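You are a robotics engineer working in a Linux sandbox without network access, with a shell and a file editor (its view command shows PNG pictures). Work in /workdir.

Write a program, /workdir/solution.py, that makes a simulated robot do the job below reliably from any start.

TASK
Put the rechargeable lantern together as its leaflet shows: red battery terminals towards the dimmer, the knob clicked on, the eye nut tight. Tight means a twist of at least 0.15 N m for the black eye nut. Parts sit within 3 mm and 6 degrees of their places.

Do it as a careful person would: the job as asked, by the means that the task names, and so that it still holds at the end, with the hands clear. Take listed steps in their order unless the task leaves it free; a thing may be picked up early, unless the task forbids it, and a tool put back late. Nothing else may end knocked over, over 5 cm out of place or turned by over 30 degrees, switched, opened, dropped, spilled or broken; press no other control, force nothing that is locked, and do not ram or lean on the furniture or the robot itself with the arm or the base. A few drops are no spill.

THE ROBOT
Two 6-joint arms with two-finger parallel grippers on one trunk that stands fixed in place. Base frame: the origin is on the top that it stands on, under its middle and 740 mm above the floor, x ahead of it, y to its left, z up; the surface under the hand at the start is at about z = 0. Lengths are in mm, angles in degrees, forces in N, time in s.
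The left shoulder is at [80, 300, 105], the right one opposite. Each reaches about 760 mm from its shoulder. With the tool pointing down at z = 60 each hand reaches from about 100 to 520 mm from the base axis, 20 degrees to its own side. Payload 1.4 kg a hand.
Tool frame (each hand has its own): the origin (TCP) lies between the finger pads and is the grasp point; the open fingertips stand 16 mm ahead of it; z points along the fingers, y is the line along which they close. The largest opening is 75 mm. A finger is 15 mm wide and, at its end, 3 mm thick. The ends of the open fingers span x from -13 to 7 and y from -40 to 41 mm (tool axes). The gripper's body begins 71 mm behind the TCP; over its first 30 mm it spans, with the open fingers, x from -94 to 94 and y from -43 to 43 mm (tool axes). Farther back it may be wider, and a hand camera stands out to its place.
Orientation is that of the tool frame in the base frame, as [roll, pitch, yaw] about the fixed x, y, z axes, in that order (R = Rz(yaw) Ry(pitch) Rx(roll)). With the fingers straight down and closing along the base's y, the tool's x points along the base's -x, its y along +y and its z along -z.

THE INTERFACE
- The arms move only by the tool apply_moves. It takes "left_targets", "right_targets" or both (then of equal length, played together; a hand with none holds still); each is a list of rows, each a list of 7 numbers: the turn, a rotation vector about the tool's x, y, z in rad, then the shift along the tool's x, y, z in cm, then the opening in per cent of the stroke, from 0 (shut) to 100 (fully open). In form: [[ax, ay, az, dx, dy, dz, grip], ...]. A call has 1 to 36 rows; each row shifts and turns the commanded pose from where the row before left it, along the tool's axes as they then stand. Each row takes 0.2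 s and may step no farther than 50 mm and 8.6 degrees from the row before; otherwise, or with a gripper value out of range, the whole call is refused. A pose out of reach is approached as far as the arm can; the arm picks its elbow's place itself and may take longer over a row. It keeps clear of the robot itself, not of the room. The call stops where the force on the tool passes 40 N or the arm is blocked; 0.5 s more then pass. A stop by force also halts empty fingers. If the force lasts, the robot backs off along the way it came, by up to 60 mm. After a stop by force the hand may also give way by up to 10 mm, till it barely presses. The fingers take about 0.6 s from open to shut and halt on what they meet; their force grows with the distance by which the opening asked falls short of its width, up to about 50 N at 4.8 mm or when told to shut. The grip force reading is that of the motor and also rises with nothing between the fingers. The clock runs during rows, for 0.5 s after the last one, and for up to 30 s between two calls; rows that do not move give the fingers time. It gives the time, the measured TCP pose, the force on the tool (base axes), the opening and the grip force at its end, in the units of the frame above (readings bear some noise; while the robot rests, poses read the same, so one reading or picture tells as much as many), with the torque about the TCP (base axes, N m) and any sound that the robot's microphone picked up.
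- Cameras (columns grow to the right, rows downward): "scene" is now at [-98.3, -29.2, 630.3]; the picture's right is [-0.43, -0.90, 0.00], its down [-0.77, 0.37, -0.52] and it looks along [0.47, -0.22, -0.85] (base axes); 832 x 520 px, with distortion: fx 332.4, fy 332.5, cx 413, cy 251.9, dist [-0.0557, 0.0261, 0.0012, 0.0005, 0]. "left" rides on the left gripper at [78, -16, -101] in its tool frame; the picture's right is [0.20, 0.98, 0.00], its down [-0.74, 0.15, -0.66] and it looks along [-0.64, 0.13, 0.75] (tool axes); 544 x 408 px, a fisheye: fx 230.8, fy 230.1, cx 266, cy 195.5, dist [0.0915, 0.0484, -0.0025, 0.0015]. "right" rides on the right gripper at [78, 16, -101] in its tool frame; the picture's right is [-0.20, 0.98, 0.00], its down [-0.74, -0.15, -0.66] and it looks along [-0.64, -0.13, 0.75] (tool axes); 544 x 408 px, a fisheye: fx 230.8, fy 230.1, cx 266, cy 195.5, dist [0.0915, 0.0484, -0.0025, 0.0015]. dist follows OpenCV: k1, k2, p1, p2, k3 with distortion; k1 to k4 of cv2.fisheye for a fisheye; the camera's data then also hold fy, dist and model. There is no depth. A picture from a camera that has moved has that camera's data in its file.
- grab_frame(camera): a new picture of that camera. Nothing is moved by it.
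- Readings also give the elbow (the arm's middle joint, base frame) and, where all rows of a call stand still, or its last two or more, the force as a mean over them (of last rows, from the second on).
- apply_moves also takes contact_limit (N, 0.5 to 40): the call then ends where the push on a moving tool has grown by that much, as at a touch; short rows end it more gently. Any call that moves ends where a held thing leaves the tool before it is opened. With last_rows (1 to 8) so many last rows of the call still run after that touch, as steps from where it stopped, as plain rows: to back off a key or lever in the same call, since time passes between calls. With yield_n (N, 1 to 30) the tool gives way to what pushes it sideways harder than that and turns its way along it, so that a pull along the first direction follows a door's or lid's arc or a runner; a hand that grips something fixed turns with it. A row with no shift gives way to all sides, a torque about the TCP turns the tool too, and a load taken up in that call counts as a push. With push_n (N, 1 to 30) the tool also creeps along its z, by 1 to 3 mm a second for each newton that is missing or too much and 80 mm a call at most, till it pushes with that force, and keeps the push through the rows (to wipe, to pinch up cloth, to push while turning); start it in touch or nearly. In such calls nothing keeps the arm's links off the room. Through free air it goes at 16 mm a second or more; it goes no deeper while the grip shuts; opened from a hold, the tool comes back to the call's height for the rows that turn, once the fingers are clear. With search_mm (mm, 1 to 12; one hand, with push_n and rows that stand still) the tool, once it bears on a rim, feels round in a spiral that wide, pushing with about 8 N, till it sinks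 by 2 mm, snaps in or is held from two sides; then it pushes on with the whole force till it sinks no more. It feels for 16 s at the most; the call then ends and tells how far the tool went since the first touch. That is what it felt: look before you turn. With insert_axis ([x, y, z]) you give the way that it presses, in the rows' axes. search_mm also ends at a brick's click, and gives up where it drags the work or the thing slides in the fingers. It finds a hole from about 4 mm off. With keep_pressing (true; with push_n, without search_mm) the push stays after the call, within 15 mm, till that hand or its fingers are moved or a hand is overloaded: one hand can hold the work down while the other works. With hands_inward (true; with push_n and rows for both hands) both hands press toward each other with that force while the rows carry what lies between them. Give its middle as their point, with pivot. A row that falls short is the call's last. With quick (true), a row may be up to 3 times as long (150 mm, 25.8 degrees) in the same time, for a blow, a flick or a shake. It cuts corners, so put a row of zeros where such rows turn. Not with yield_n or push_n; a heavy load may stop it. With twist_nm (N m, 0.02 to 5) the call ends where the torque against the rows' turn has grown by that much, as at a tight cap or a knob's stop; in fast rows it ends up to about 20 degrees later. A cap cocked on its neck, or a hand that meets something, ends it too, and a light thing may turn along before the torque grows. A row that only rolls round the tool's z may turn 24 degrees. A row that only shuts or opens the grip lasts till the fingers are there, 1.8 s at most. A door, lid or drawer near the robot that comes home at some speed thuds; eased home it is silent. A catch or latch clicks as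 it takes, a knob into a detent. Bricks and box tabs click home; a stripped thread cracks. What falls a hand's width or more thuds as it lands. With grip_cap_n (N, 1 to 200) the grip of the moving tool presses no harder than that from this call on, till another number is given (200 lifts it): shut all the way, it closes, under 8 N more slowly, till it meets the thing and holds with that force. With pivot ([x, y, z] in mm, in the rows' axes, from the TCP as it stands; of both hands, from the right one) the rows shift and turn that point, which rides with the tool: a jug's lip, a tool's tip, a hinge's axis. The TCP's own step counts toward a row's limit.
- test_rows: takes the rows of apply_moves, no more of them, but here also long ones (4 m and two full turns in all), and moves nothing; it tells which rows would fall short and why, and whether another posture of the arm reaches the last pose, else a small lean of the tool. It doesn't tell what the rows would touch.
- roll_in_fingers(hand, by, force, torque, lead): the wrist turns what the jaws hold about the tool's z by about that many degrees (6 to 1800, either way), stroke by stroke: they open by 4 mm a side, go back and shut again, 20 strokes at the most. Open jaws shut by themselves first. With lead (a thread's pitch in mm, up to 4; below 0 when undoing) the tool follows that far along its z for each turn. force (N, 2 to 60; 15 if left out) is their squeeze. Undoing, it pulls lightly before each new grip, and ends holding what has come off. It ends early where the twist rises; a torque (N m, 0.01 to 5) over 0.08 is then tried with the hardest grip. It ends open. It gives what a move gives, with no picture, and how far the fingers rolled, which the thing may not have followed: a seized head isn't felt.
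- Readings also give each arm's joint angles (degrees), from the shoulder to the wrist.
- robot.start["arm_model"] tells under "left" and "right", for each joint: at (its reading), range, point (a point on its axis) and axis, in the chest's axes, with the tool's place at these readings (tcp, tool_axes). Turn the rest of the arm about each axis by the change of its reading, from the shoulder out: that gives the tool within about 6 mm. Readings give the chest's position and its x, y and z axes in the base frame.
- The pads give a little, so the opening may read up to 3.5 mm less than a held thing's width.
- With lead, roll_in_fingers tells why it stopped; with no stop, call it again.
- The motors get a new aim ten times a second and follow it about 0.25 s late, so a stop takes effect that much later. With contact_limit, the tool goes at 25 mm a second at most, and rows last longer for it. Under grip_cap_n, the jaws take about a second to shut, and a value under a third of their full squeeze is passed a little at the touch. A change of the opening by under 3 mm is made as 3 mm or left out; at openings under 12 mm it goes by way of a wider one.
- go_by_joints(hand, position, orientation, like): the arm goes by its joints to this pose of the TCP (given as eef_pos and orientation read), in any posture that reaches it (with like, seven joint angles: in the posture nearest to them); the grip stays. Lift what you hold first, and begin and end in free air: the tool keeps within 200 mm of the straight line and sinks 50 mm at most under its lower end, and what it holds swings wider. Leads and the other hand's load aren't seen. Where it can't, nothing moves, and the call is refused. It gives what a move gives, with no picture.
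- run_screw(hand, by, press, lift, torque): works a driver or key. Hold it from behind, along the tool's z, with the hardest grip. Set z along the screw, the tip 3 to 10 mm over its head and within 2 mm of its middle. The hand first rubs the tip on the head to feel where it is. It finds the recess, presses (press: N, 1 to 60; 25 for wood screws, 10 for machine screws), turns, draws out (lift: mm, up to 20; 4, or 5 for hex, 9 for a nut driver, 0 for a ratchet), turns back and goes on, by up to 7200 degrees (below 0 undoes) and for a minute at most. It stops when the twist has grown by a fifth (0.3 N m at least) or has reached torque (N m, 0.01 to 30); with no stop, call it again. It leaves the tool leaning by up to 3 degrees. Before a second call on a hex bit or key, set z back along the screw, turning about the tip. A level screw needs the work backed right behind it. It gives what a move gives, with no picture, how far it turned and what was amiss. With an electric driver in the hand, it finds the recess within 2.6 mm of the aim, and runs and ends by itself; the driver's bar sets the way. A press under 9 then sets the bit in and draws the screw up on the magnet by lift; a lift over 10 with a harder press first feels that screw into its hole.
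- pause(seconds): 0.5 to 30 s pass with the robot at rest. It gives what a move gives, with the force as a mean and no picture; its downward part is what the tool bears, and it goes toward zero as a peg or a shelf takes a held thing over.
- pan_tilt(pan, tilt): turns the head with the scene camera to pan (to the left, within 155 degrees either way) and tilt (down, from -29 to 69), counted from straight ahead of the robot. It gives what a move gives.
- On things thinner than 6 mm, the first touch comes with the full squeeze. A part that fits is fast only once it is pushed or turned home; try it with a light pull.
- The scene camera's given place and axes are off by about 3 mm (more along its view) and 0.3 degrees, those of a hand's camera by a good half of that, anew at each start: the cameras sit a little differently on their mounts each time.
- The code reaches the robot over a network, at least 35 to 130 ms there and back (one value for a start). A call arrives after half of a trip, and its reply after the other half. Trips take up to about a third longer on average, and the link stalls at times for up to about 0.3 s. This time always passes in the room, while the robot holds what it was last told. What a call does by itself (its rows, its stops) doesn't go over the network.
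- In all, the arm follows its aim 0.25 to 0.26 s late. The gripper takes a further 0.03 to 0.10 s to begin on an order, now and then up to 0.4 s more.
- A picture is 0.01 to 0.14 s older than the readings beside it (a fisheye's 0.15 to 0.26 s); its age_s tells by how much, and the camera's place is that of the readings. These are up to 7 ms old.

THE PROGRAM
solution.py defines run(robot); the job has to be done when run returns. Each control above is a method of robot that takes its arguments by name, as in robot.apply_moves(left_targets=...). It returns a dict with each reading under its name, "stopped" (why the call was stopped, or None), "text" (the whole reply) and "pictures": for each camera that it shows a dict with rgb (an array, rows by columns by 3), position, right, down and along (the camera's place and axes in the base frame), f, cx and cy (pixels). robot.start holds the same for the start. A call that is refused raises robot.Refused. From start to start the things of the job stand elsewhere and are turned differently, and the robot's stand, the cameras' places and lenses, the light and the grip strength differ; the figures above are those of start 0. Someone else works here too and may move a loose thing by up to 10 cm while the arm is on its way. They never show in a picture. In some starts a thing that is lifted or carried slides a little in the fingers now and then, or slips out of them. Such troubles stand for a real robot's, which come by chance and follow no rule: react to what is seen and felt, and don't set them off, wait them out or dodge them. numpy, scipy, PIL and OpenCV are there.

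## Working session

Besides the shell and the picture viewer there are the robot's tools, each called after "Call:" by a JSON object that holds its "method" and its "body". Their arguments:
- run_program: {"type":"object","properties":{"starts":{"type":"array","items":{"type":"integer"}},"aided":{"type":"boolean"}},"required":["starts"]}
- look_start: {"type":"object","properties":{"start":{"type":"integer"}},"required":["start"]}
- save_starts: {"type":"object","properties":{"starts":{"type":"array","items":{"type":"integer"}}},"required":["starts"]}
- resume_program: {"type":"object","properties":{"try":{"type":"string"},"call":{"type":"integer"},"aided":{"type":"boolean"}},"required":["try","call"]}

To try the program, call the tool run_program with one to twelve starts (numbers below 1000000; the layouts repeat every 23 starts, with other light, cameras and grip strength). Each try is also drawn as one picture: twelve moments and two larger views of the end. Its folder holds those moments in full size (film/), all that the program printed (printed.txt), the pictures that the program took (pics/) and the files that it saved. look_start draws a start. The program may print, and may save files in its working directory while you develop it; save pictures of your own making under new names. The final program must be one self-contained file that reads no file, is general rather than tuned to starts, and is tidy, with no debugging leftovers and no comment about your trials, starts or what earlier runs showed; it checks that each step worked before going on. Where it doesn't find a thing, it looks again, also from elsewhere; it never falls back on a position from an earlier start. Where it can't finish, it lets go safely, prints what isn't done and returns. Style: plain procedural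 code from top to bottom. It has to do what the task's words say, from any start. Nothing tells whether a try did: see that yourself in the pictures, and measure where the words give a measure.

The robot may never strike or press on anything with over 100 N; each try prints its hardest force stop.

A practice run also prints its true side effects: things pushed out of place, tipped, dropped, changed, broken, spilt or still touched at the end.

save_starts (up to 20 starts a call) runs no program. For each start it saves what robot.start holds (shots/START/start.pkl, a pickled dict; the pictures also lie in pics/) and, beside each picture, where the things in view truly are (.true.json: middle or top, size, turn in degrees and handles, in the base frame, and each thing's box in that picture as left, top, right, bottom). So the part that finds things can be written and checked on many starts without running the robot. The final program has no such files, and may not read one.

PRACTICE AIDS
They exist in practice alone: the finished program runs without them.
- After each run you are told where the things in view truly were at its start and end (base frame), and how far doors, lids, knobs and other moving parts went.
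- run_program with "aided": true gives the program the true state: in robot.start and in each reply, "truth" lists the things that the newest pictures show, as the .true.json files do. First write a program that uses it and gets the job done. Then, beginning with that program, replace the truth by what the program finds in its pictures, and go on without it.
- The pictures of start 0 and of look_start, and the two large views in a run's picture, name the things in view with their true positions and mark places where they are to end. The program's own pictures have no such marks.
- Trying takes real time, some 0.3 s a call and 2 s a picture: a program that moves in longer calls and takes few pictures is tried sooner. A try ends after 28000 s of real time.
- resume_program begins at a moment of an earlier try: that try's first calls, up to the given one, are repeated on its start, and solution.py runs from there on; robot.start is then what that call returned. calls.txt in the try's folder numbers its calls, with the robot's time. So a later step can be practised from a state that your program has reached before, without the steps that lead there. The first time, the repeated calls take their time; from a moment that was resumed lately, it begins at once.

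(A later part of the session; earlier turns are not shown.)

```bash
cd /workdir/dev; cat src/50_room.py src/52_fallen.py src/55_survey.py
```

```text
# ---------------------------------------------------------------- the room and how near an arm comes to it

def solid(x, y, height, angle=0, half_x=0, half_y=0, rounding=0, wall=FULL, rise=0, padding=0):
    """An upright box with rounded corners, hollow beyond its wall, its top rising along y, padded all round."""
    return x, y, height, angle, half_x, half_y, rounding, wall, rise, padding


# The room that the robot keeps free round its trunk, its mast and the feet of its arms.
ROBOT_SOLIDS = [solid(0, 0, 11, padding=72)] + [solid(-18 - 27 * step, 0, 113 + 84 * step, padding=40) for step in range(5)]
ROBOT_SOLIDS += [piece for y in (300, -300) for piece in (solid(62, y, 21, half_y=82, padding=51), solid(61, y, 112, padding=73))]
LINK_BALLS = [np.array([(0, 0, z, r, r) for z, r in ((60, 42), (115, 42), (170, 45), (220, 50), (264, 55))], float),
              np.array([(x, 0, z, r, r - 20) for x, z, r in ((-45, 45, 50), (-60, 100, 40), (-60, 150, 38), (-60, 200, 38))], float),
              np.array([(0, 0, 0, 42, 64), (0, 0, 74, 38, 60)], float)]
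NO_LOAD = np.zeros((0, 5))
PARKED = np.array([-100., 10, 70, 80, 90, 0])
ARM_BALLS = sum(len(balls) for balls in LINK_BALLS)

room = {}  # the table's map, pose and half sizes; wall and leaflets as fixed solids; unknown things as clutter


def part_solids(name, pose):
    if pose[Z, Z] > .9:
        return [solid(*pose[:2, 3], pose[Z, 3] + bulk[4], heading(pose), *bulk[:4]) for bulk in BULK[KIND[name]]]
    corners = moved(pose, SHAPES[KIND[name]][0].reshape(-1, 3))
    centre, size, angle = cv2.minAreaRect(np.float32(corners[:, :2]))
    return [solid(*centre, corners[:, Z].max(), angle, size[0] / 2, size[1] / 2)]


def obstacles(*but):
    """The solids of the room and of all the parts that are neither held nor named."""
    standing = parts_on(None) + (parts_on("base") if "base" in parts_on(None) else [])
    parts = [piece for name in standing if name not in but for piece in part_solids(name, located(name))]
    return room["fixed"] + room["clutter"] + parts


def distance(points, solids):
    """How far each point is from the nearest of the solids."""
    nearest, points = np.full(points.shape[:-1], 1e3, np.float32), np.float32(points)
    low, high = points.reshape(-1, 3).min(0) - 90, points.reshape(-1, 3).max(0) + 90
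    for x, y, height, angle, half_x, half_y, rounding, wall, rise, padding in np.array(solids, float).tolist():
        size = np.hypot(half_x, half_y) + rounding + padding
        if x + size < low[X] or x - size > high[X] or y + size < low[Y] or y - size > high[Y]:
            continue
        cos, sin = float(np.cos(np.radians(angle))), float(np.sin(np.radians(angle)))
        dx, dy = points[..., X] - x, points[..., Y] - y
        along = dy * cos - dx * sin
        a, b = abs(dx * cos + dy * sin) - half_x, abs(along) - half_y
        side = np.sqrt(np.maximum(a, 0) ** 2 + np.maximum(b, 0) ** 2) + np.minimum(np.maximum(a, b), 0) - rounding
        side = np.maximum(side, -side - wall)
        above = (points[..., Z] - height - rise * along) / (1 + rise * rise) ** .5
        outside = np.sqrt(np.maximum(side, 0) ** 2 + np.maximum(above, 0) ** 2)
        nearest = np.minimum(nearest, outside + np.minimum(np.maximum(side, above), 0) - padding)
    return nearest


def body_balls(hand, joints, gap, load=NO_LOAD):
    """The centres and the two radii of the balls that fill an arm: first its links, then its hand and load."""
    sets = LINK_BALLS + [np.r_[hand_balls(hand, gap), load]]
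    centres = [moved(pose, balls[:, :3]) for pose, balls in zip(link_poses(hand, joints), sets)]
    return np.concatenate(centres, -2), *np.concatenate(sets)[:, 3:].T


def load_balls(name, grip):
    """Balls that fill a part held at this pose in the tool's frame."""
    half_x, half_y, rounding = BULK[KIND[name]][0][:3]
    radius = min(12, max(rounding, min(half_x, half_y)))
    angle = np.radians(np.arange(0, 360, 30 if rounding > 30 else 90) + 45)
    ring = np.c_[np.cos(angle), np.sin(angle)]
    ring = np.sign(ring) * (np.array([half_x, half_y]) - radius * .7) if half_x else ring * (rounding - radius)
    heights = np.arange(radius * .8, max(BULK[KIND[name]][0][4] - radius / 2, radius), 1.5 * radius)
    centres = moved(grip, np.array([(*place, z) for place in ring for z in heights]))
    return np.c_[centres, np.full((len(centres), 2), radius)]


def other_hand(hand):
    return HANDS[1 - HANDS.index(hand)]


def arm_solids(hand, joints):
    """An idle arm as solids that the other one must keep out of."""
    centres, radii, _ = body_balls(hand, joints, 75)
    extra = np.where(np.arange(len(radii)) < len(LINK_BALLS[0]), 13, 30)
    return [solid(*centre, padding=radius + more) for centre, radius, more in zip(centres, radii, extra) if radius > 14]


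def nearness(hand, joints, gap, solids):
    centres, radii, _ = body_balls(hand, joints, gap)
    return (distance(centres, solids) - radii).min(-1)


def clearance(hand, joints, gap, solids, load=NO_LOAD, idle=None):
    """How near these postures come to the solids, the robot and its idle arm, and how low the hand gets."""
    centres, radii, kept_free = body_balls(hand, joints, gap, load)
    near = (distance(centres[..., 3:, :], solids) - radii[3:]).min(-1)
    robot = ROBOT_SOLIDS + arm_solids(other_hand(hand), arms[other_hand(hand)]["joints"] if idle is None else idle)
    as_read = body_balls(hand, joints - offsets(hand), gap, load)[0]
    near = np.minimum(near, 7 + (distance(as_read[..., 5:, :], robot) - kept_free[5:]).min(-1))
    bulky = ARM_BALLS + np.flatnonzero(radii[ARM_BALLS:] > 11.5)
    apart = norm(centres[..., bulky, None, :] - centres[..., None, :8, :], axis=-1) - radii[bulky, None] - radii[:8]
    for posture in arms[hand]["barred"]:
        near = np.minimum(near, 1.5 * norm((joints - posture) * [1, 1, 1, .5, .5, .2], axis=-1) - 3)
    return np.minimum(near, apart.min((-1, -2))), (centres[..., Z] - radii - 4 * (radii > 14))[..., ARM_BALLS:].min(-1)


def table_margin(points):
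    return (room["half"] - abs(moved(inv(room["table"]), points)[..., :2])).min(-1)
# ---------------------------------------------------------------- parts that have fallen

# The ways that a kind can lie on the table other than upright, as turns about its x and y.
FALLS = {"battery": [(0, 90), (0, -90), (90, 0), (-90, 0), (180, 0)], "dimmer": [(90, 0), (-90, 0), (0, 90), (0, -90)],
         "knob": [(0, 90), (0, 180)], "column": [(0, 90)], "globe": [(0, 90)], "nut": [(0, 90), (0, 128)],
         "hood": [(0, 180)], "deck": [(0, 180)]}
BRIGHT = ("red", "blue", "yellow", "table")  # the colour classes that no other one is taken for

fallen = set()  # the parts that may lie in any pose at all


def grounded(name, poses):
    """These poses, raised or lowered until the part just touches the table."""
    faces, paint = SHAPES[KIND[name]]
    return shift(z=-moved(poses, faces[paint != PAINT["eye"], 0])[..., Z].min(-1)) @ poses


def rests(name):
    """The poses in which a part lies still on the table with its middle over the origin, upright first."""
    about_x, about_y = np.transpose([(0, 0)] + FALLS.get(KIND[name], []))
    return grounded(name, turn(X, about_x) @ turn(Y, about_y) @ shift(z=-HEIGHT[name] / 2))


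def strewn(name, count):
    """Points all over a part, their normals scaled to add up to its outline, and their paints."""
    faces, paint = SHAPES[KIND[name]]
    areas = norm(normals(faces), axis=1) / 2 * (paint != PAINT["blank"])
    face = np.searchsorted(np.cumsum(areas), (np.arange(count) + .5) / count * areas.sum())
    a, b, c, d = faces[face].transpose(1, 0, 2)
    u, v = np.outer([.7549, .5698], np.arange(count))[..., None] % 1
    near, far = a + u * (b - a), d + u * (c - d)
    normal = np.cross((1 - v) * (b - a) + v * (c - d), far - near) * 4 / count / areas[face, None]
    return near + v * (far - near), normal, paint[face]


def weigh_pixels(view, name):
    """Adds to a view how much each pixel speaks for or against each paint, given the other parts; and how far those are."""
    others = [posed(inv(view["pose"]) @ located(part), PLAIN[KIND[part]]) for part in things if part != name]
    faces, paint = join(view["hand"], *others)
    face, view["depth"] = render(view, faces)
    known = np.append(paint, PAINT["table"])[face]
    shiny = view["steel"] * (1 - view["black"])
    # Black and green take on the red of the base, and the column has yellow dots.
    shown = {**view, "steel": np.maximum(shiny, .35 * view["steel"]), "green": np.maximum(view["green"], .4 * view["table"]),
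             "black": np.maximum(view["black"], .3 * view["red"] * ramp(view["image"].mean(2), 50, 35)),
             "white": np.maximum(view["white"], view["yellow"]), "hole": 3 * view["hole"], "blank": .33 + .67 * shiny}
    view["votes"] = {}
    for own in set(SHAPES[KIND[name]][1]):
        alike = (COLOUR == COLOUR[own]) | ~np.isin(COLOUR, BRIGHT) & (COLOUR[own] not in BRIGHT)
        explained = cv2.dilate(np.float32(alike[known]), np.ones((3, 3)))
        view["votes"][own] = np.minimum((shown[COLOUR[own]] - .35) / .65, 9 * (1 - explained)) * view["clear"]


def agreement(views, surface, poses, place):
    """How well a part at each of these poses near a place covers what the pictures show of it, up to about 1."""
    points, normal, paint = surface
    total = 0
    for view in views:
        local = inv(view["pose"]) @ poses
        at = moved(local, points)
        far, uv = norm(at, axis=-1), pixels(view, at)
        share = (normal @ np.swapaxes(local[:, :3, :3], 1, 2) * -at).sum(2).clip(0) / far ** 3
        share *= norm(place - view["pose"][:3, 3]) ** 2 * (far < sample(view["depth"], uv) + 4)
        for own in set(paint):
            total = total + (sample(view["votes"][own], uv[:, paint == own]) * share[:, paint == own]).sum(1)
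    return total / len(views)


def likeliest_place(views, name, near):
    """The place where all the pictures have a patch of a part's colours."""
    line = np.arange(-130, 131, 5)
    places = near * [1, 1, 0] + grid(line, line, np.arange(8, 175, 8))
    places = places[(table_margin(places) > 0) & (distance(places, room["fixed"]) > 0)]
    places = places[(places[:, Z] < HEIGHT[name] / 2 + 20) | (distance(places, obstacles(name)) < HEIGHT[name] / 2 + 15)]
    strength = 0
    for view in views:
        size = min(RADIUS[name], 25) * view["f"] / norm(near - view["pose"][:3, 3]) / 2
        patch = np.max([votes for own, votes in view["votes"].items() if COLOUR[own] not in ("hole", "blank")], 0).clip(0, 1)
        patch = cv2.GaussianBlur(patch, (0, 0), size) - cv2.GaussianBlur(patch, (0, 0), 4 * size)
        strength = strength + sample(patch, pixels(view, moved(inv(view["pose"]), places))).clip(0) ** .7
    return places[strength.argmax()]


def climb(views, name, place, poses, spread):
    """Improves on these poses by random steps of shrinking spread, dropping the worse ones; returns the best and its agreement."""
    surface = strewn(name, 300)
    for scale in np.geomspace(1, .08, 16):
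        centres = shift(*moved(poses, np.array([[0, 0, HEIGHT[name] / 2]]))[:, 0].T)
        steps = dice.normal(size=(max(8, 300 // len(poses)), len(poses), 6)) * spread * scale
        steps[0] = 0
        tried = centres @ twist(steps) @ inv(centres) @ poses
        scores = agreement(views, surface, tried.reshape(-1, 4, 4), place).reshape(len(steps), -1)
        scores -= (grounded(name, tried) - tried)[..., Z, 3].clip(3) / 50
        better = np.argsort(-scores.max(0))[:max(2, len(poses) * 3 // 4)]
        poses = tried[scores.argmax(0)[better], better]
    centre = shift(z=HEIGHT[name] / 2)
    twins = poses[0] @ centre @ np.array([np.eye(4), turn(X, 180), turn(Y, 180), turn(Z, 180)]) @ inv(centre)
    twins = twins[(twins[:, Z, Z] > -.3) | (KIND[name] in ("battery", "knob")) | (twins[:, Z, Z] == poses[0, Z, Z])]
    scores = agreement(views, strewn(name, 4000), twins, place)
    return scores.max(), twins[scores.argmax()]


def lie_of(views, name, near):
    """How a part lies near a place, as (agreement, pose): still on the table, unless it leans on something."""
    place = likeliest_place(views, name, near)
    lies = [climb(views, name, place, shift(*place[:2]) @ turn(Z, np.arange(0, 360, 15)) @ rest, [6, 6, 1, 0, 0, 12]) for rest in rests(name)]
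    lies = [(score, grounded(name, pose)) for score, pose in lies]
    if distance(place, obstacles(name)) < np.hypot(RADIUS[name], HEIGHT[name] / 2):
        tumbled = twist(np.c_[np.tile(place, (200, 1)), Rotation.random(200, 1).as_rotvec(degrees=True)]) @ shift(z=-HEIGHT[name] / 2)
        score, pose = climb(views, name, place, tumbled, [5, 5, 5, 15, 15, 15])
        lies.append((.92 * score, pose))
    return max(lies, key=lambda lie: lie[0])
# ---------------------------------------------------------------- the head camera's survey

CELL = 5.
CELLS = grid(np.arange(-1100, 1100, CELL), np.arange(-1100, 1100, CELL), [0])
USUAL_LIKENESS = {"base": .8, "battery": .62, "dimmer": .62, "deck": .9, "knob": .8,
                  "reflector": .85, "column": .65, "globe": .8, "hood": .95, "nut": .75}

mistakes = []  # (kind, pose) where a closer look did not find what the head camera saw


def cover(view, corners, grow=0):
    """Marks the part of a picture that these points span as hidden."""
    local = moved(inv(view["pose"]), corners)
    if (local[:, Z] > 20).sum() > 2:
        hull = cv2.convexHull(np.int32(pixels(view, local[local[:, Z] > 20]).clip(-3000, 3000)))
        cv2.fillConvexPoly(view["clear"], hull, 0)
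        cv2.polylines(view["clear"], [hull], True, 0, 1 + grow)


def scene_view(picture):
    """A head camera's picture with its colour classes, and where the robot does not hide the table."""
    view = {**picture, **colour_classes("scene", picture["rgb"]), "camera": "scene", "pose": camera_pose(picture)}
    view["clear"] = np.ones(view["rgb"].shape[:2], np.float32)
    ball = grid(*[[-1, -.4, .4, 1]] * 3)
    ball /= norm(ball, axis=1, keepdims=True)
    for hand in HANDS:
        centres, radii, _ = body_balls(hand, true_joints(hand), arms[hand]["gap"])
        radii = radii + np.where(np.arange(len(radii)) < ARM_BALLS, 2, 10)
        for index, (centre, radius) in enumerate(zip(centres, radii)):
            before = centres[index - 1] if 0 < index < ARM_BALLS else centre if index else shoulder(hand) - [0, 0, 70]
            cover(view, np.r_[centre + radius * ball, before + radius * ball])
        cover(view, grid([20, 100], SIDE[hand] * np.array([-404, -196]), [0, 22]))
    cover(view, np.r_[62 * ball, 52 * ball + [0, 0, 90]])
    cover(view, np.r_[26 * ball + [0, 0, 105], 26 * ball + [-130, 0, 500]])
    return view


def table_map(views):
    """For each cell of the table's plane, the most that it looked like table, or -1 if it did not show."""
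    best = np.full(len(CELLS), -1.)
    for view in views:
        local = moved(inv(view["pose"]), CELLS)
        uv = pixels(view, local)
        shown = (sample(view["clear"], uv) > .9) & (local[:, Z] > 100)
        best = np.maximum(best, np.where(shown, sample(view["table"], uv), -1))
    return best.reshape(-1, int(len(CELLS) ** .5))


def blobs(mask, least):
    count, labels, stats, _ = cv2.connectedComponentsWithStats(np.uint8(mask))
    return [np.argwhere(labels == index) for index in range(1, count) if stats[index, cv2.CC_STAT_AREA] >= least]


def find_leaflets(seen, table):
    """The notches that the leaflets' front edges cut into the bare table."""
    front, board, ends = strips = np.zeros((3, 101, 9), np.float32)
    front[9:-9, :3], board[9:-9, 4:7], ends[:8, 4:6], ends[-8:, 4:6] = 1, -1, 1, 1
    evidence = np.float32(np.where(seen < 0, 0, 2 * seen - 1))
    scores, places, turns = [], [], []
    for degrees in np.arange(-24, 24.1, 1):
        points = moved(table @ turn(Z, degrees), CELLS)
        aligned = sample(evidence, ((points - CELLS[0]) / CELL)[:, 1::-1]).reshape(seen.shape)
        fits = np.array([cv2.filter2D(aligned, -1, strip / abs(strip).sum()).ravel() for strip in strips])
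        keep = np.flatnonzero((fits[0] > .3) & (fits[1] > .5) & (fits[2] > .1))
        keep = keep[table_margin(points[keep]) > 110]
        scores, places, turns = scores + list([2, 2, 1] @ fits[:, keep]), places + list(points[keep]), turns + [degrees] * len(keep)
    leaflets = []
    for index in np.argsort(scores)[::-1]:
        if all(norm(places[index] - pose[:3, 3]) > 480 for pose in leaflets):
            leaflets.append(shift(*places[index]) @ turn(Z, heading(table) + turns[index]) @ shift(y=91))
    return leaflets


def find_room(views):
    """The table, the leaflets that stand along one of its long sides, and the wall behind them."""
    seen = room["seen"] = np.maximum(room.get("seen", -1), table_map(views))
    patches = blobs(cv2.morphologyEx(np.uint8(seen > .9), cv2.MORPH_OPEN, np.ones((3, 3))), 500)
    if not patches:
        raise Trouble("the table does not show")
    centre, size, angle = cv2.minAreaRect(np.float32(np.concatenate(patches) * CELL + CELLS[0, :2]))
    table = shift(*centre) @ turn(Z, angle + 90 * (size[1] > size[0]))
    if table[X, Y] < 0:
        table = table @ turn(Z, 180)
    half = np.array([max(size), min(size)]) / 2
    room.update(table=table, half=half)
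    leaflets = find_leaflets(seen, table)
    fixed = [solid(*(table @ shift(y=half[Y] + 500))[:2, 3], 2000, heading(table), 3000, 500)]
    for pose in leaflets:
        fixed.append(solid(*(pose @ shift(y=-31))[:2, 3], 142, heading(pose), 218, 70, rise=2))
        fixed.append(solid(*(pose @ shift(y=70))[:2, 3], 270, heading(pose), 215, 32))
    room.update(fixed=fixed, clutter=room.get("clutter", []))
    for view in views:
        for pose in leaflets:
            cover(view, moved(pose, SHAPES["leaflet"][0].reshape(-1, 3)), 3)


def seeds(view, name):
    """Places on the table where the picture has a patch of a part's colour."""
    height = min(HEIGHT[name], 50) / 2
    size = max(1.2, min(RADIUS[name], 25) * view["f"] / 1700)
    strength = cv2.GaussianBlur(view[MAIN_COLOUR[name]] * view["clear"], (0, 0), size)
    if RADIUS[name] < 30:
        strength = strength - cv2.GaussianBlur(view[MAIN_COLOUR[name]], (0, 0), 4 * size)
    peaks = np.argwhere((strength > .2) & (strength >= cv2.dilate(strength, np.ones((int(4 * size) | 1,) * 2))))
    directions = rays(view, peaks[:, ::-1].astype(float)) @ view["pose"][:3, :3].T
    places = view["pose"][:3, 3] + directions * (height - view["pose"][Z, 3]) / np.minimum(directions[:, Z:], -.01)
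    reach = np.min([norm(places - shoulder(hand), axis=1) for hand in HANDS], 0)
    kept = []
    for index in np.argsort(-strength[tuple(peaks.T)]):
        place = places[index] * [1, 1, 0]
        free = distance(place, room["fixed"]) > 0 and distance(place, ROBOT_SOLIDS) > -14
        if free and reach[index] < 800 and table_margin(place[None])[0] > 0:
            if all(norm(place - other) > max(20, .7 * RADIUS[name]) for other in kept):
                kept.append(place)
    return kept[:12]


def roughness(view, pose):
    """How uneven the red of a large disc is: the base has ribs, the deck is smooth."""
    ring = moved(pose @ turn(Z, np.arange(0, 360, 6)), np.array([(r, 0, 20) for r in range(18, 48, 4)]))
    uv = pixels(view, moved(inv(view["pose"]), ring))
    red, clear = sample(view["image"], uv)[..., 0], sample(view["clear"], uv) > .5
    both = clear & np.roll(clear, 2, 0)
    return np.median(abs(red - np.roll(red, 2, 0))[both] / (red[both] + 5)) if both.sum() > 20 else .07


def candidates(view, names):
    """Rows of (likeness, kind, pose) for all that may be one of these parts, standing upright."""
    found = []
    for kind, name in {KIND[name]: name for name in names}.items():
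        for place in seeds(view, name):
            turns = {"battery": np.arange(0, 360, 30), "dimmer": np.arange(0, 180, 30)}.get(kind, (0,))
            reach, step = 10 + .6 * max(RADIUS[name], HEIGHT[name] / 4), 2 + RADIUS[name] / 12
            score, pose = match(view, SHAPES[kind], MAIN_COLOUR[name], shift(*place), reach, step, turns)
            if kind in ("base", "deck"):
                ribbed = ramp(roughness(view, pose), .03, .06)
                score *= .5 + .5 * (ribbed if kind == "base" else 1 - ribbed)
            if score > .2:
                found.append((score, kind, pose))
    return found


def choose_parts(found, names):
    """Gives each of these parts the likeliest candidate that no other part has; returns those left without."""
    sure = [pose[:2, 3] for score, kind, pose in found if score > .6 and kind in ("base", "battery", "deck", "knob")]
    centre = np.median(sure + [located(name)[:2, 3] for name in parts_on(None) if name not in names] or [[300, 0]], 0)
    rated = [(score / USUAL_LIKENESS[kind] * ramp(norm(pose[:2, 3] - centre), 900, 480), kind, pose) for score, kind, pose in found]
    missing = list(names)
    for name in names:
        things.pop(name, None)
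    for score, kind, pose in sorted(rated, key=lambda find: -find[0]):
        name = next((name for name in missing if KIND[name] == kind), None)
        if name and score > .62:
            taken = [(located(part), .8 * (RADIUS[part] + RADIUS[name])) for part in parts_on(None)]
            taken += [(place, 25) for wrong, place in mistakes if wrong == kind]
            if all(norm((pose - place)[:2, 3]) > space for place, space in taken):
                assume_on_table(name, pose, 5, 10 if kind in ("battery", "dimmer") else 1)
                missing.remove(name)
    return missing


def find_clutter(views):
    """Whatever else stands on the table, taken to be about as high as it is long."""
    views = [{**view, "clear": view["clear"].copy()} for view in views]
    for view in views:
        for name in parts_on(None):
            cover(view, moved(located(name), whole_shape(name)[0].reshape(-1, 3)), 10)
    seen = table_map(views)
    room["clutter"] = []
    for cells in blobs((seen >= 0) & (seen < .3) & (table_margin(CELLS) > 15).reshape(seen.shape), 8):
        centre, size, angle = cv2.minAreaRect(np.float32(cells * CELL + CELLS[0, :2]))
        if min(size) > 8:
            room["clutter"].append(solid(*centre, np.clip(max(size), 30, 280), angle, size[0] / 2, size[1] / 2, 4))
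```

```bash
cd /workdir/dev; cat src/60_plan.py src/70_motion.py
```

```text
# ---------------------------------------------------------------- planning

YAWS = np.arange(0, 360, 10)
TILTS = np.arange(-60, 41, 5)
PAD = np.array([2., 0, 10])
# The ways to hold each kind: height of the fingertips, shift along y, width, the tool's yaws (None for any), a rating.
GRIPS = {
    "base": [(118, 0, 5.8, None, 0)],
    "battery": [(17, 0, 22, (90, 270), 0), (17, 10, 22, (90, 270), -4), (17, -10, 22, (90, 270), -4), (21, 0, 50, (0, 180), -2)],
    "dimmer": [(17, 0, 16, (0, 180), 0), (17, 0, 30, (90, 270), 0), (26.5, 0, 13.5, None, -16)],
    "deck": [(25, 0, 27, None, 0)],
    "knob": [(3.5, 0, 16.8, None, 0)],
    "reflector": [(.6, 0, 44, None, 0)],
    "column": [(42, 0, 23.4, None, 0)],
    "globe": [(64, 0, 50, None, 0)],
    "hood": [(17.5, 0, 28, None, 0)],
    "nut": [(2.5, 0, 28, None, 0)]}
# The turns of a part that leave it the same.
SYMMETRY = {kind: YAWS for kind in GRIPS} | {"base": [0], "battery": [0], "dimmer": [0, 180], "deck": [0]}
# How far above its seat a part begins its way down, and where the fingers may let go.
LEAD_IN = {name: ROD_TOP + 5 - seat[Z, 3] for name, seat in SEAT.items()}
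LEAD_IN.update({"first battery": 45, "second battery": 45, "dimmer": 45, "knob": 28, "nut": 25})
LET_GO = {name: 0 for name in PARTS} | {"reflector": 7.5}
NUT_STROKE = 120
EASY = 20  # the rating of a seat that leaves room to spare


def grips_of(kind):
    """The tool's poses in a part's frame, by way, tilt and yaw; the width of each way; and a rating."""
    tool = pointing_down(YAWS, TILTS[:, None])
    drop = -(moved(tool, np.array([(-3, 0, 16), (7.5, 0, 16)]) - PAD)[..., Z]).min(-1)
    poses = np.array([shift(0, along, tips + drop) @ tool @ shift(*-PAD) for tips, along, *_ in GRIPS[kind]])
    allowed = np.array([np.where(np.isin(YAWS, YAWS if yaws is None else yaws), rating, -np.inf) for *_, yaws, rating in GRIPS[kind]])
    return poses, [way[2] for way in GRIPS[kind]], allowed[:, None] - .12 * abs(TILTS + 5)[:, None] - ramp(abs(TILTS), 30, 60)[:, None] * 8


def wide_gap(width):
    return min(75, width + 13)


def rate_path(hand, tools, lifts, gap, solids, own=(), slack=0):
    """How well the arm can lower the tool straight down to each of these poses; -inf where it cannot."""
    joints = arm_joints(hand, shift(z=np.array(lifts, float)) @ tools[..., None, :, :])
    spare = joint_room(joints - offsets(hand)).min(-1)
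    rating = np.full(spare.shape, -np.inf)
    able = (spare > 3 - slack) & (abs(np.diff(joints, axis=-2)).max((-1, -2)) < 50) & (joints[..., 2].min(-1) > 28 - slack)
    if able.any():
        near, low = (value.min(-1) for value in clearance(hand, joints[able], gap, solids, idle=PARKED))
        inner = nearness(hand, joints[able], gap, own).min(-1) if own else 9
        value = 1.5 * np.minimum(near, 14) + np.minimum(spare[able], 9) + 2 * np.minimum(inner, 4)
        rating[able] = np.where((near > 3 - slack) & (low > -1.5) & (inner > -.8 - slack), value, -np.inf)
    return rating


def rate_on_table(hand, name, pose, tools, width):
    """The rating of picking a part up from a pose, or of setting it down there."""
    solids = obstacles(name, *parts_on(name))
    return rate_path(hand, pose @ tools, (0, 14, 32, 55), wide_gap(width), solids, part_solids(name, pose))


def rate_seating(hand, name, base, tools, width, slack=0):
    """The rating of lowering a part into its seat; a far-stretched arm is too soft to do it well."""
    before = list(PARTS)[:list(PARTS).index(name)]
    own = [piece for part in before for piece in part_solids(part, base @ SEAT[part])]
    lifts = np.linspace(LET_GO[name], LEAD_IN[name], 2 + int(LEAD_IN[name] / 28))
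    solids = obstacles(name, *before, *parts_on("base")) + part_solids("base", base)[-1:]
    turns, gap = ((0, NUT_STROKE / 2, -NUT_STROKE / 2), width + 9) if name == "nut" else ((0,), width + 5)
    ratings = [rate_path(hand, base @ SEAT[name] @ turn(Z, degrees) @ tools, lifts, gap, solids, own, slack) for degrees in turns]
    return np.min(ratings, 0) - .1 * max(0, reach_error(hand, base[:3, 3], 0) - 420)


def table_ratings(hand, name, pose):
    poses, widths, _ = grips_of(KIND[name])
    return np.array([rate_on_table(hand, name, pose, tools, width) for tools, width in zip(poses, widths)])


def seat_ratings(hand, name, base):
    """The rating of each grip for seating a part, in the best of the turns that leave it the same."""
    poses, widths, rating = grips_of(KIND[name])
    seating = np.full(rating.shape, -np.inf)
    for way, width in enumerate(widths):
        allowed = np.isfinite(rating[way])
        seating[way][allowed] = rate_seating(hand, name, base, poses[way][allowed], width)
    return rating + np.max([np.roll(seating, degrees // 10, -1) for degrees in SYMMETRY[KIND[name]]], 0)


def free_spots(name, centre, margin):
    """Places on the table with room for a part, the roomiest and nearest to centre first."""
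    places = grid(np.arange(0, 620, 20.), np.arange(-760, 760, 20.), [5])
    space = distance(places, ROBOT_SOLIDS + obstacles(name, *parts_on(name))) - RADIUS[name]
    rating = np.minimum(space, 2.5 * margin) - .25 * centre(places)
    rating[(space < margin) | (table_margin(places) < RADIUS[name] + 40)] = -np.inf
    spots = []
    for index in np.argsort(-rating)[:np.isfinite(rating).sum()]:
        if len(spots) < 10 and all(norm(places[index, :2] - spot[:2, 3]) > 50 for spot in spots):
            spots.append(shift(*places[index, :2]))
    return spots


def best_grip(ratings):
    index = np.unravel_index(ratings.argmax(), ratings.shape)
    return ratings[index], index


def ways_to(name, picks, spot):
    """For each turn of a part at a spot, the best (rating, hand, grip) that brings it there from its pick."""
    ways = [(-np.inf, None, None)] * len(YAWS)
    for hand, pick in picks.items():
        if np.isfinite(pick).any():
            put = table_ratings(hand, name, spot)
            for step in range(len(YAWS)):
                rating, grip = best_grip(pick + np.roll(put, -step, -1))
                ways[step] = max(ways[step], (rating, hand, grip), key=lambda way: way[0])
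    return ways


def pick_ratings(name):
    return {hand: table_ratings(hand, name, located(name)) + grips_of(KIND[name])[2] for hand in HANDS}


def reach_error(hand, places, ideal):
    return abs(norm(places[..., :2] - shoulder(hand)[:2], axis=-1) - ideal)


def plan_part(name, relay_cost):
    """The next move of a part as (hand, grip, goal): into its seat if goal is None, else to a handier spot."""
    picks, plans = pick_ratings(name), []
    seats = {hand: seat_ratings(hand, name, located("base")) for hand in HANDS}
    for hand in HANDS:
        rating, grip = best_grip(picks[hand] - grips_of(KIND[name])[2].clip(-99) + seats[hand])
        plans.append((rating - 6 * (not arms[hand]["calibrated"]), hand, grip, None))
    last = max(HANDS, key=lambda hand: seats[hand].max())
    if max(plan[0] for plan in plans) < seats[last].max() + 38 - relay_cost:
        here = located(name)[:3, 3]
        for spot in free_spots(name, lambda places: reach_error(last, places, 320) + .25 * norm(places - here, axis=1), 22):
            onward = table_ratings(last, name, spot)
            for step, (rating, hand, grip) in enumerate(ways_to(name, picks, spot)):
                second = (np.roll(onward, -step, -1) + seats[last]).max()
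                plans.append((second + min(0, rating - 62) - relay_cost, hand, grip, spot @ turn(Z, YAWS[step])))
            if max(plan[0] for plan in plans) > seats[last].max() + 30 - relay_cost:
                break
    rating, *plan = max(plans, key=lambda plan: plan[0])
    if not np.isfinite(rating):
        raise Trouble(f"no way to bring the {name} to its seat")
    return plan


def plan_rest(hand, name):
    """A free place and turn in which a hand can set down what it holds."""
    here, tools = located(name)[:3, 3], turn(Z, YAWS) @ inv(held_pose(hand, name))
    for spot in free_spots(name, lambda places: reach_error(hand, places, 320) + .25 * norm(places - here, axis=1), 22):
        ratings = rate_path(hand, spot @ tools, (0, 14, 32, 55), arms[hand]["gap"] + 7, obstacles())
        if np.isfinite(ratings.max()):
            return spot @ turn(Z, YAWS[ratings.argmax()])
    raise Trouble(f"there is no room to set the {name} down")


def workability(base):
    """How well the hardest part can be seated on a base at this pose."""
    hand, worst = min(HANDS, key=lambda hand: reach_error(hand, base[:3, 3], 320)), np.inf
    for name in ("deck", "nut", "reflector", "column", "knob", "dimmer", "first battery", "second battery"):
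        worst = min(worst, seat_ratings(hand, name, base).max())
        if worst == -np.inf:
            break
    return worst


def plan_base():
    """The move (hand, grip, goal) that brings the base to where all seats are in easy reach, or None if it is there."""
    here = located("base")
    best, plan = workability(here) + 10, None
    if best > 10 + EASY:
        return None
    picks = pick_ratings("base")

    def remoteness(places):
        return np.min([reach_error(hand, places, 320) + 90 * (not arms[hand]["calibrated"]) for hand in HANDS], 0) \
            + .2 * norm(places - here[:3, 3], axis=1)

    for spot in free_spots("base", remoteness, 15):
        ways = ways_to("base", picks, spot)
        steps = [step for step in np.argsort(abs((YAWS - heading(here) + 180) % 360 - 180)) if ways[step][0] > 40]
        for step in steps[:9:4]:
            rating = workability(spot @ turn(Z, YAWS[step]))
            if rating > best:
                best, plan = rating, (*ways[step][1:], spot @ turn(Z, YAWS[step]))
        if best > EASY + 5:
            break
    return plan


def joint_path(knots, step):
    lengths = np.r_[0, np.cumsum(abs(np.diff(knots, axis=0) * [1, 1, .8, .5, .5, .4]).max(1) + 1e-6)]
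    along = np.linspace(0, lengths[-1], 2 + int(lengths[-1] / step))
    return np.array([np.interp(along, lengths, column) for column in np.transpose(knots)]).T


def held_pose(hand, name):
    return inv(true_tool(hand)) @ located(name)


def route(hand, goal):
    """The knots of a way in joint space that keeps hand and load high, clear of things and about level."""
    start, gap, held = true_joints(hand), arms[hand]["gap"], parts_on(hand)
    load = load_balls(held[0], held_pose(hand, held[0])) if held else NO_LOAD
    upright = inv(true_tool(hand))[:3, Z]
    solids = obstacles()
    least = np.minimum(np.minimum(*clearance(hand, np.array([start, goal]), gap, solids, load)) - 1, 8)

    def costs(choices, step):
        paths = [joint_path(np.array([start, *vias, goal]), step) for vias in choices]
        joints = np.concatenate(paths)
        near, low = clearance(hand, joints, gap, solids, load)
        need = np.minimum(8, np.minimum(*[end + .7 * abs(joints - at).max(1) for end, at in zip(least, (start, goal))]))
        lean = np.degrees(np.arccos((tool_pose(hand, joints)[:, Z, :3] @ upright).clip(-1, 1))) * bool(held)
        cost = 1 + 6 * ramp(near, 45, 0) ** 2 + 1.5 * ramp(low, 110, 20) + (lean / (10 if "base" in held else 25)) ** 2
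        cost += 300 * (joint_room(joints - offsets(hand)) < -2)
        cost += 300 * (np.minimum(near, low) < need) * (1 + (need - np.minimum(near, low)) / 20)
        pieces = np.split(cost, np.cumsum([len(path) for path in paths])[:-1])
        return np.array([(piece.mean() * norm(np.diff(path, axis=0), axis=1).sum(), piece.max()) for piece, path in zip(pieces, paths)])

    straight = np.array([.7 * start + .3 * goal, .3 * start + .7 * goal])
    if costs([straight], .7)[0, 1] < (300 if abs(goal - start).max() < 12 else 2.5):
        return np.array([start, goal])
    lifted = [np.array([start, goal]) + [0, -a, -b, c, 0, 0] for a, b, c in grid([0, 12, 30], [0, 15], [0, 20])]
    for step, spread, rounds in ((3, 12, 4), (1.5, 30, 8), (1.5, 60, 12)):
        choices = np.array([straight] + lifted)
        for attempt in range(rounds):
            choices = choices.clip(JOINT_LOW + 2 + offsets(hand), JOINT_HIGH - 2 + offsets(hand)).clip([-180, -90, 28, -90, 0, -180])
            best = choices[costs(choices, step)[:, 0].argmin()]
            choices = best + dice.normal(size=(16, 2, 6)) * np.linspace(0, spread * (1 - attempt / rounds), 16)[:, None, None]
        if costs([best], .7)[0, 1] < 300:
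            return np.array([start, *best, goal])
    raise Trouble(f"no free way for the {hand} hand")


def viewpoints(hand, target, avoid=()):
    """Postures from which the hand's camera looks down on a place, the best first."""
    yaw, tilt, away = grid(np.arange(0, 360, 15), [-55, -40, -25, -12, 0, 12, 25], [80, 120, 170]).T
    joints = arm_joints(hand, shift(*target) @ pointing_down(yaw, tilt) @ shift(-12, 0, -away))
    able = (joint_room(joints - offsets(hand)) > 4) & (joints[:, 2] > 30)
    if not able.any():
        return []
    joints, tilt, away = joints[able], tilt[able], away[able]
    near = np.minimum(*clearance(hand, joints, arms[hand]["gap"], obstacles()))
    rating = np.minimum(near, 50) - .5 * abs(tilt) - .1 * away - .12 * abs(joints - true_joints(hand)).max(1)
    for earlier in avoid:
        rating -= 40 * ramp(norm(joints - earlier, axis=1), 110, 0)
    order = np.argsort(-rating)
    return list(joints[order[near[order] > (16 if arms[hand]["calibrated"] else 32)]])
# ---------------------------------------------------------------- moving the arms

STIFFNESS = np.array([80., 80, 80, 10, 10, 10])  # N m per radian
FRICTION = np.array([.28, .6, .48, .35, .4, .32])  # degrees by which a joint trails its command

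link = {"heard": ""}  # the robot, its last reply, and the sounds since they were last asked for


def read_pose(reply, hand):
    pose = shift(*reply[hand + "_eef_pos"])
    pose[:3, :3] = Rotation.from_euler("xyz", reply[hand + "_orientation"], degrees=True).as_matrix()
    return pose


def connect(robot):
    link.update(robot=robot, reply=robot.start)
    for hand in HANDS:
        tool, gap = read_pose(robot.start, hand), robot.start[hand + "_finger_gap"]
        arms[hand] = {"joints": arm_joints(hand, tool), "gap": gap, "command": tool, "opening": min(100, gap / .75),
                      "lead": np.array([-FRICTION, FRICTION]), "errors": np.zeros(18), "calibrated": False, "barred": [],
                      "mount": inv(tool) @ camera_pose(robot.start["pictures"][hand])}
        doubt(hand, ARM_SPREAD)
        align_camera(hand, robot.start["pictures"][hand])


def ask(control, **arguments):
    try:
        return getattr(link["robot"], control)(**arguments)
    except link["robot"].Refused as refusal:
        raise Trouble(f"the robot refused {control}: {refusal}")


def call(control, **arguments):
    reply = link["reply"] = ask(control, **arguments)
    for hand in HANDS:
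        note_joints(hand, read_pose(reply, hand))
        arms[hand]["gap"] = reply[hand + "_finger_gap"]
    link["heard"] += str(reply.get("heard") or "")
    return reply


def picture(camera):
    return ask("grab_frame", camera=camera)["pictures"][camera]


def commanded(hand):
    return arm_joints(hand, arms[hand]["command"])


def rows_through(hand, poses):
    steps = untwist(inv(poses[:-1]) @ poses[1:])
    rows = np.c_[np.radians(steps[:, 3:]), steps[:, :3] / 10, np.full(len(steps), arms[hand]["opening"])]
    return {hand + "_targets": rows.tolist()}


def falls_short(hand, poses, reply):
    """Whether the robot says that a row is out of its reach; the first such posture is barred from now on."""
    row = re.search(r"(?:out of reach|would fall short).*?row (\d+)", reply["text"])
    if row:
        arms[hand]["barred"].append(arm_joints(hand, poses[int(row[1])]) + offsets(hand))
    return bool(row)


def passable(hand, path):
    """Asks the robot whether the arm can go through these true joint angles."""
    joints = path[np.int32(np.linspace(0, len(path) - 1, 36))] - offsets(hand)
    poses = np.r_[[arms[hand]["command"]], tool_pose(hand, joints.clip(JOINT_LOW + .2, JOINT_HIGH - .2))]
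    return not falls_short(hand, poses, ask("test_rows", **rows_through(hand, poses)))


def play(hand, joints, **options):
    """Commands these joint angles row by row; returns whether the robot went through them all."""
    arm, poses = arms[hand], [arms[hand]["command"]]
    for before, after in zip([commanded(hand), *joints], joints):
        after = np.clip(after, JOINT_LOW + .2, JOINT_HIGH - .2)
        step = untwist(inv(poses[-1]) @ tool_pose(hand, after))
        pieces = 1 + int(max(norm(step[:3]) / 40, norm(step[3:]) / 7))
        poses += list(tool_pose(hand, np.linspace(before, after, pieces + 1)[1:]))
    for first in range(0, len(poses) - 1, 36):
        chunk = np.array(poses[first:first + 37])
        reply = call("apply_moves", **rows_through(hand, chunk), **options)
        if falls_short(hand, chunk, reply) or reply["stopped"]:
            arm["command"] = tool_pose(hand, arm["joints"] + arm["lead"].mean(0) * (not reply["stopped"]))
            return False
        arm["command"] = chunk[-1]
    return True


def set_gap(hand, gap, **options):
    arms[hand]["opening"] = float(np.clip(gap / .75, 0, 100))
    play(hand, [commanded(hand)] * (7 if options else 2), **options)


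def follow(hand, path, free=True):
    """Takes the arm through true joint angles, leading each joint by its friction, which free moves measure."""
    arm, commands = arms[hand], []
    start = at = arm["joints"]
    lead, way = commanded(hand) - at, np.zeros(6)
    for goal in np.array(path) - offsets(hand):
        moving = abs(goal - at) > .025
        way, at = np.where(moving, np.sign(goal - at), way), np.where(moving, goal, at)
        lead = np.where(way == 0, lead, np.where(way > 0, arm["lead"][1], arm["lead"][0]))
        commands.append(at + lead)
    if not play(hand, commands + commands[-1:]):
        raise Trouble(f"the {hand} hand was stopped: {link['reply']['stopped'] or 'out of reach'}")
    if free:
        missed = ((at - arm["joints"]) * abs(way)).clip(-1, 1)
        shared = np.where(abs(at - start) > 3, 1, .35)
        arm["lead"] += missed * [np.where(way < 0, .9, shared), np.where(way > 0, .9, shared)]
        width = np.clip(arm["lead"][1] - arm["lead"][0], FRICTION, 4 * FRICTION)
        arm["lead"] = arm["lead"].mean(0).clip(-2.5, 2.5) + np.array([-width, width]) / 2


def eased(count):
    share = np.arange(1, count + 1) / count
    return share * share * (3 - 2 * share)


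def travel(hand, goal, descent=0):
    """Takes the arm to a posture from which the tool can then go straight down by so much."""
    onward = arm_joints(hand, shift(z=np.linspace(0, -descent, 2 + int(descent / 3))) @ tool_pose(hand, goal))
    for _ in range(3):
        path = joint_path(route(hand, goal), .25)
        if passable(hand, np.r_[path[::4], onward]):
            rows = 4 + len(path) // (13 if parts_on(hand) else 17)
            return follow(hand, path[np.int32(np.round(eased(rows) * (len(path) - 1)))])
        if abs(onward - arms[hand]["barred"][-1]).max(1).min() < 2:
            break
    raise Trouble(f"the {hand} arm would meet the robot")


def line_to(hand, start, goal, step=6):
    """The joint angles along a straight line of the tool."""
    way = untwist(inv(start) @ goal)
    shares = eased(1 + int(1.5 * max(norm(way[:3]), 3 * norm(way[3:])) / step))
    joints = arm_joints(hand, start @ twist(shares[:, None] * way))
    if joint_room(joints - offsets(hand)).min() < -1.5:
        raise Trouble(f"the {hand} hand cannot reach that far")
    return joints


def glide(hand, goal, step=9, free=True):
    follow(hand, line_to(hand, true_tool(hand), goal, step), free)


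def settle(hand, goal, within, point=(0, 0, 10)):
    """Brings a point of the tool to within so much of where it has to be."""
    for _ in range(4):
        error = untwist(inv(goal @ shift(*point)) @ true_tool(hand) @ shift(*point))
        if norm(error[:3]) < within and norm(error[3:]) < .25 + within / 2:
            return
        glide(hand, goal)


def strain(hand, joints, newtons):
    """How far the commands must run ahead of these postures for the pads to press straight down."""
    heights = (tool_pose(hand, joints[..., None, :] + np.r_[np.zeros((1, 6)), 1e-3 * np.eye(6)]) @ shift(*PAD))[..., Z, 3]
    return -newtons * np.degrees(np.degrees(heights[..., 1:] - heights[..., :1])) / STIFFNESS


def press_along(hand, path, newtons, **options):
    """Takes the arm through true joint angles while it presses down; returns whether it went all the way."""
    way, lead = (np.gradient(path, axis=0) / .1).clip(-1, 1), arms[hand]["lead"]
    commands = path - offsets(hand) + lead.mean(0) + way * (lead[1] - lead[0]) / 2 + strain(hand, path, newtons)
    return play(hand, commands, **options)


def relax(hand):
    play(hand, np.linspace(commanded(hand), arms[hand]["joints"] + arms[hand]["lead"].mean(0), 4)[1:])
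```

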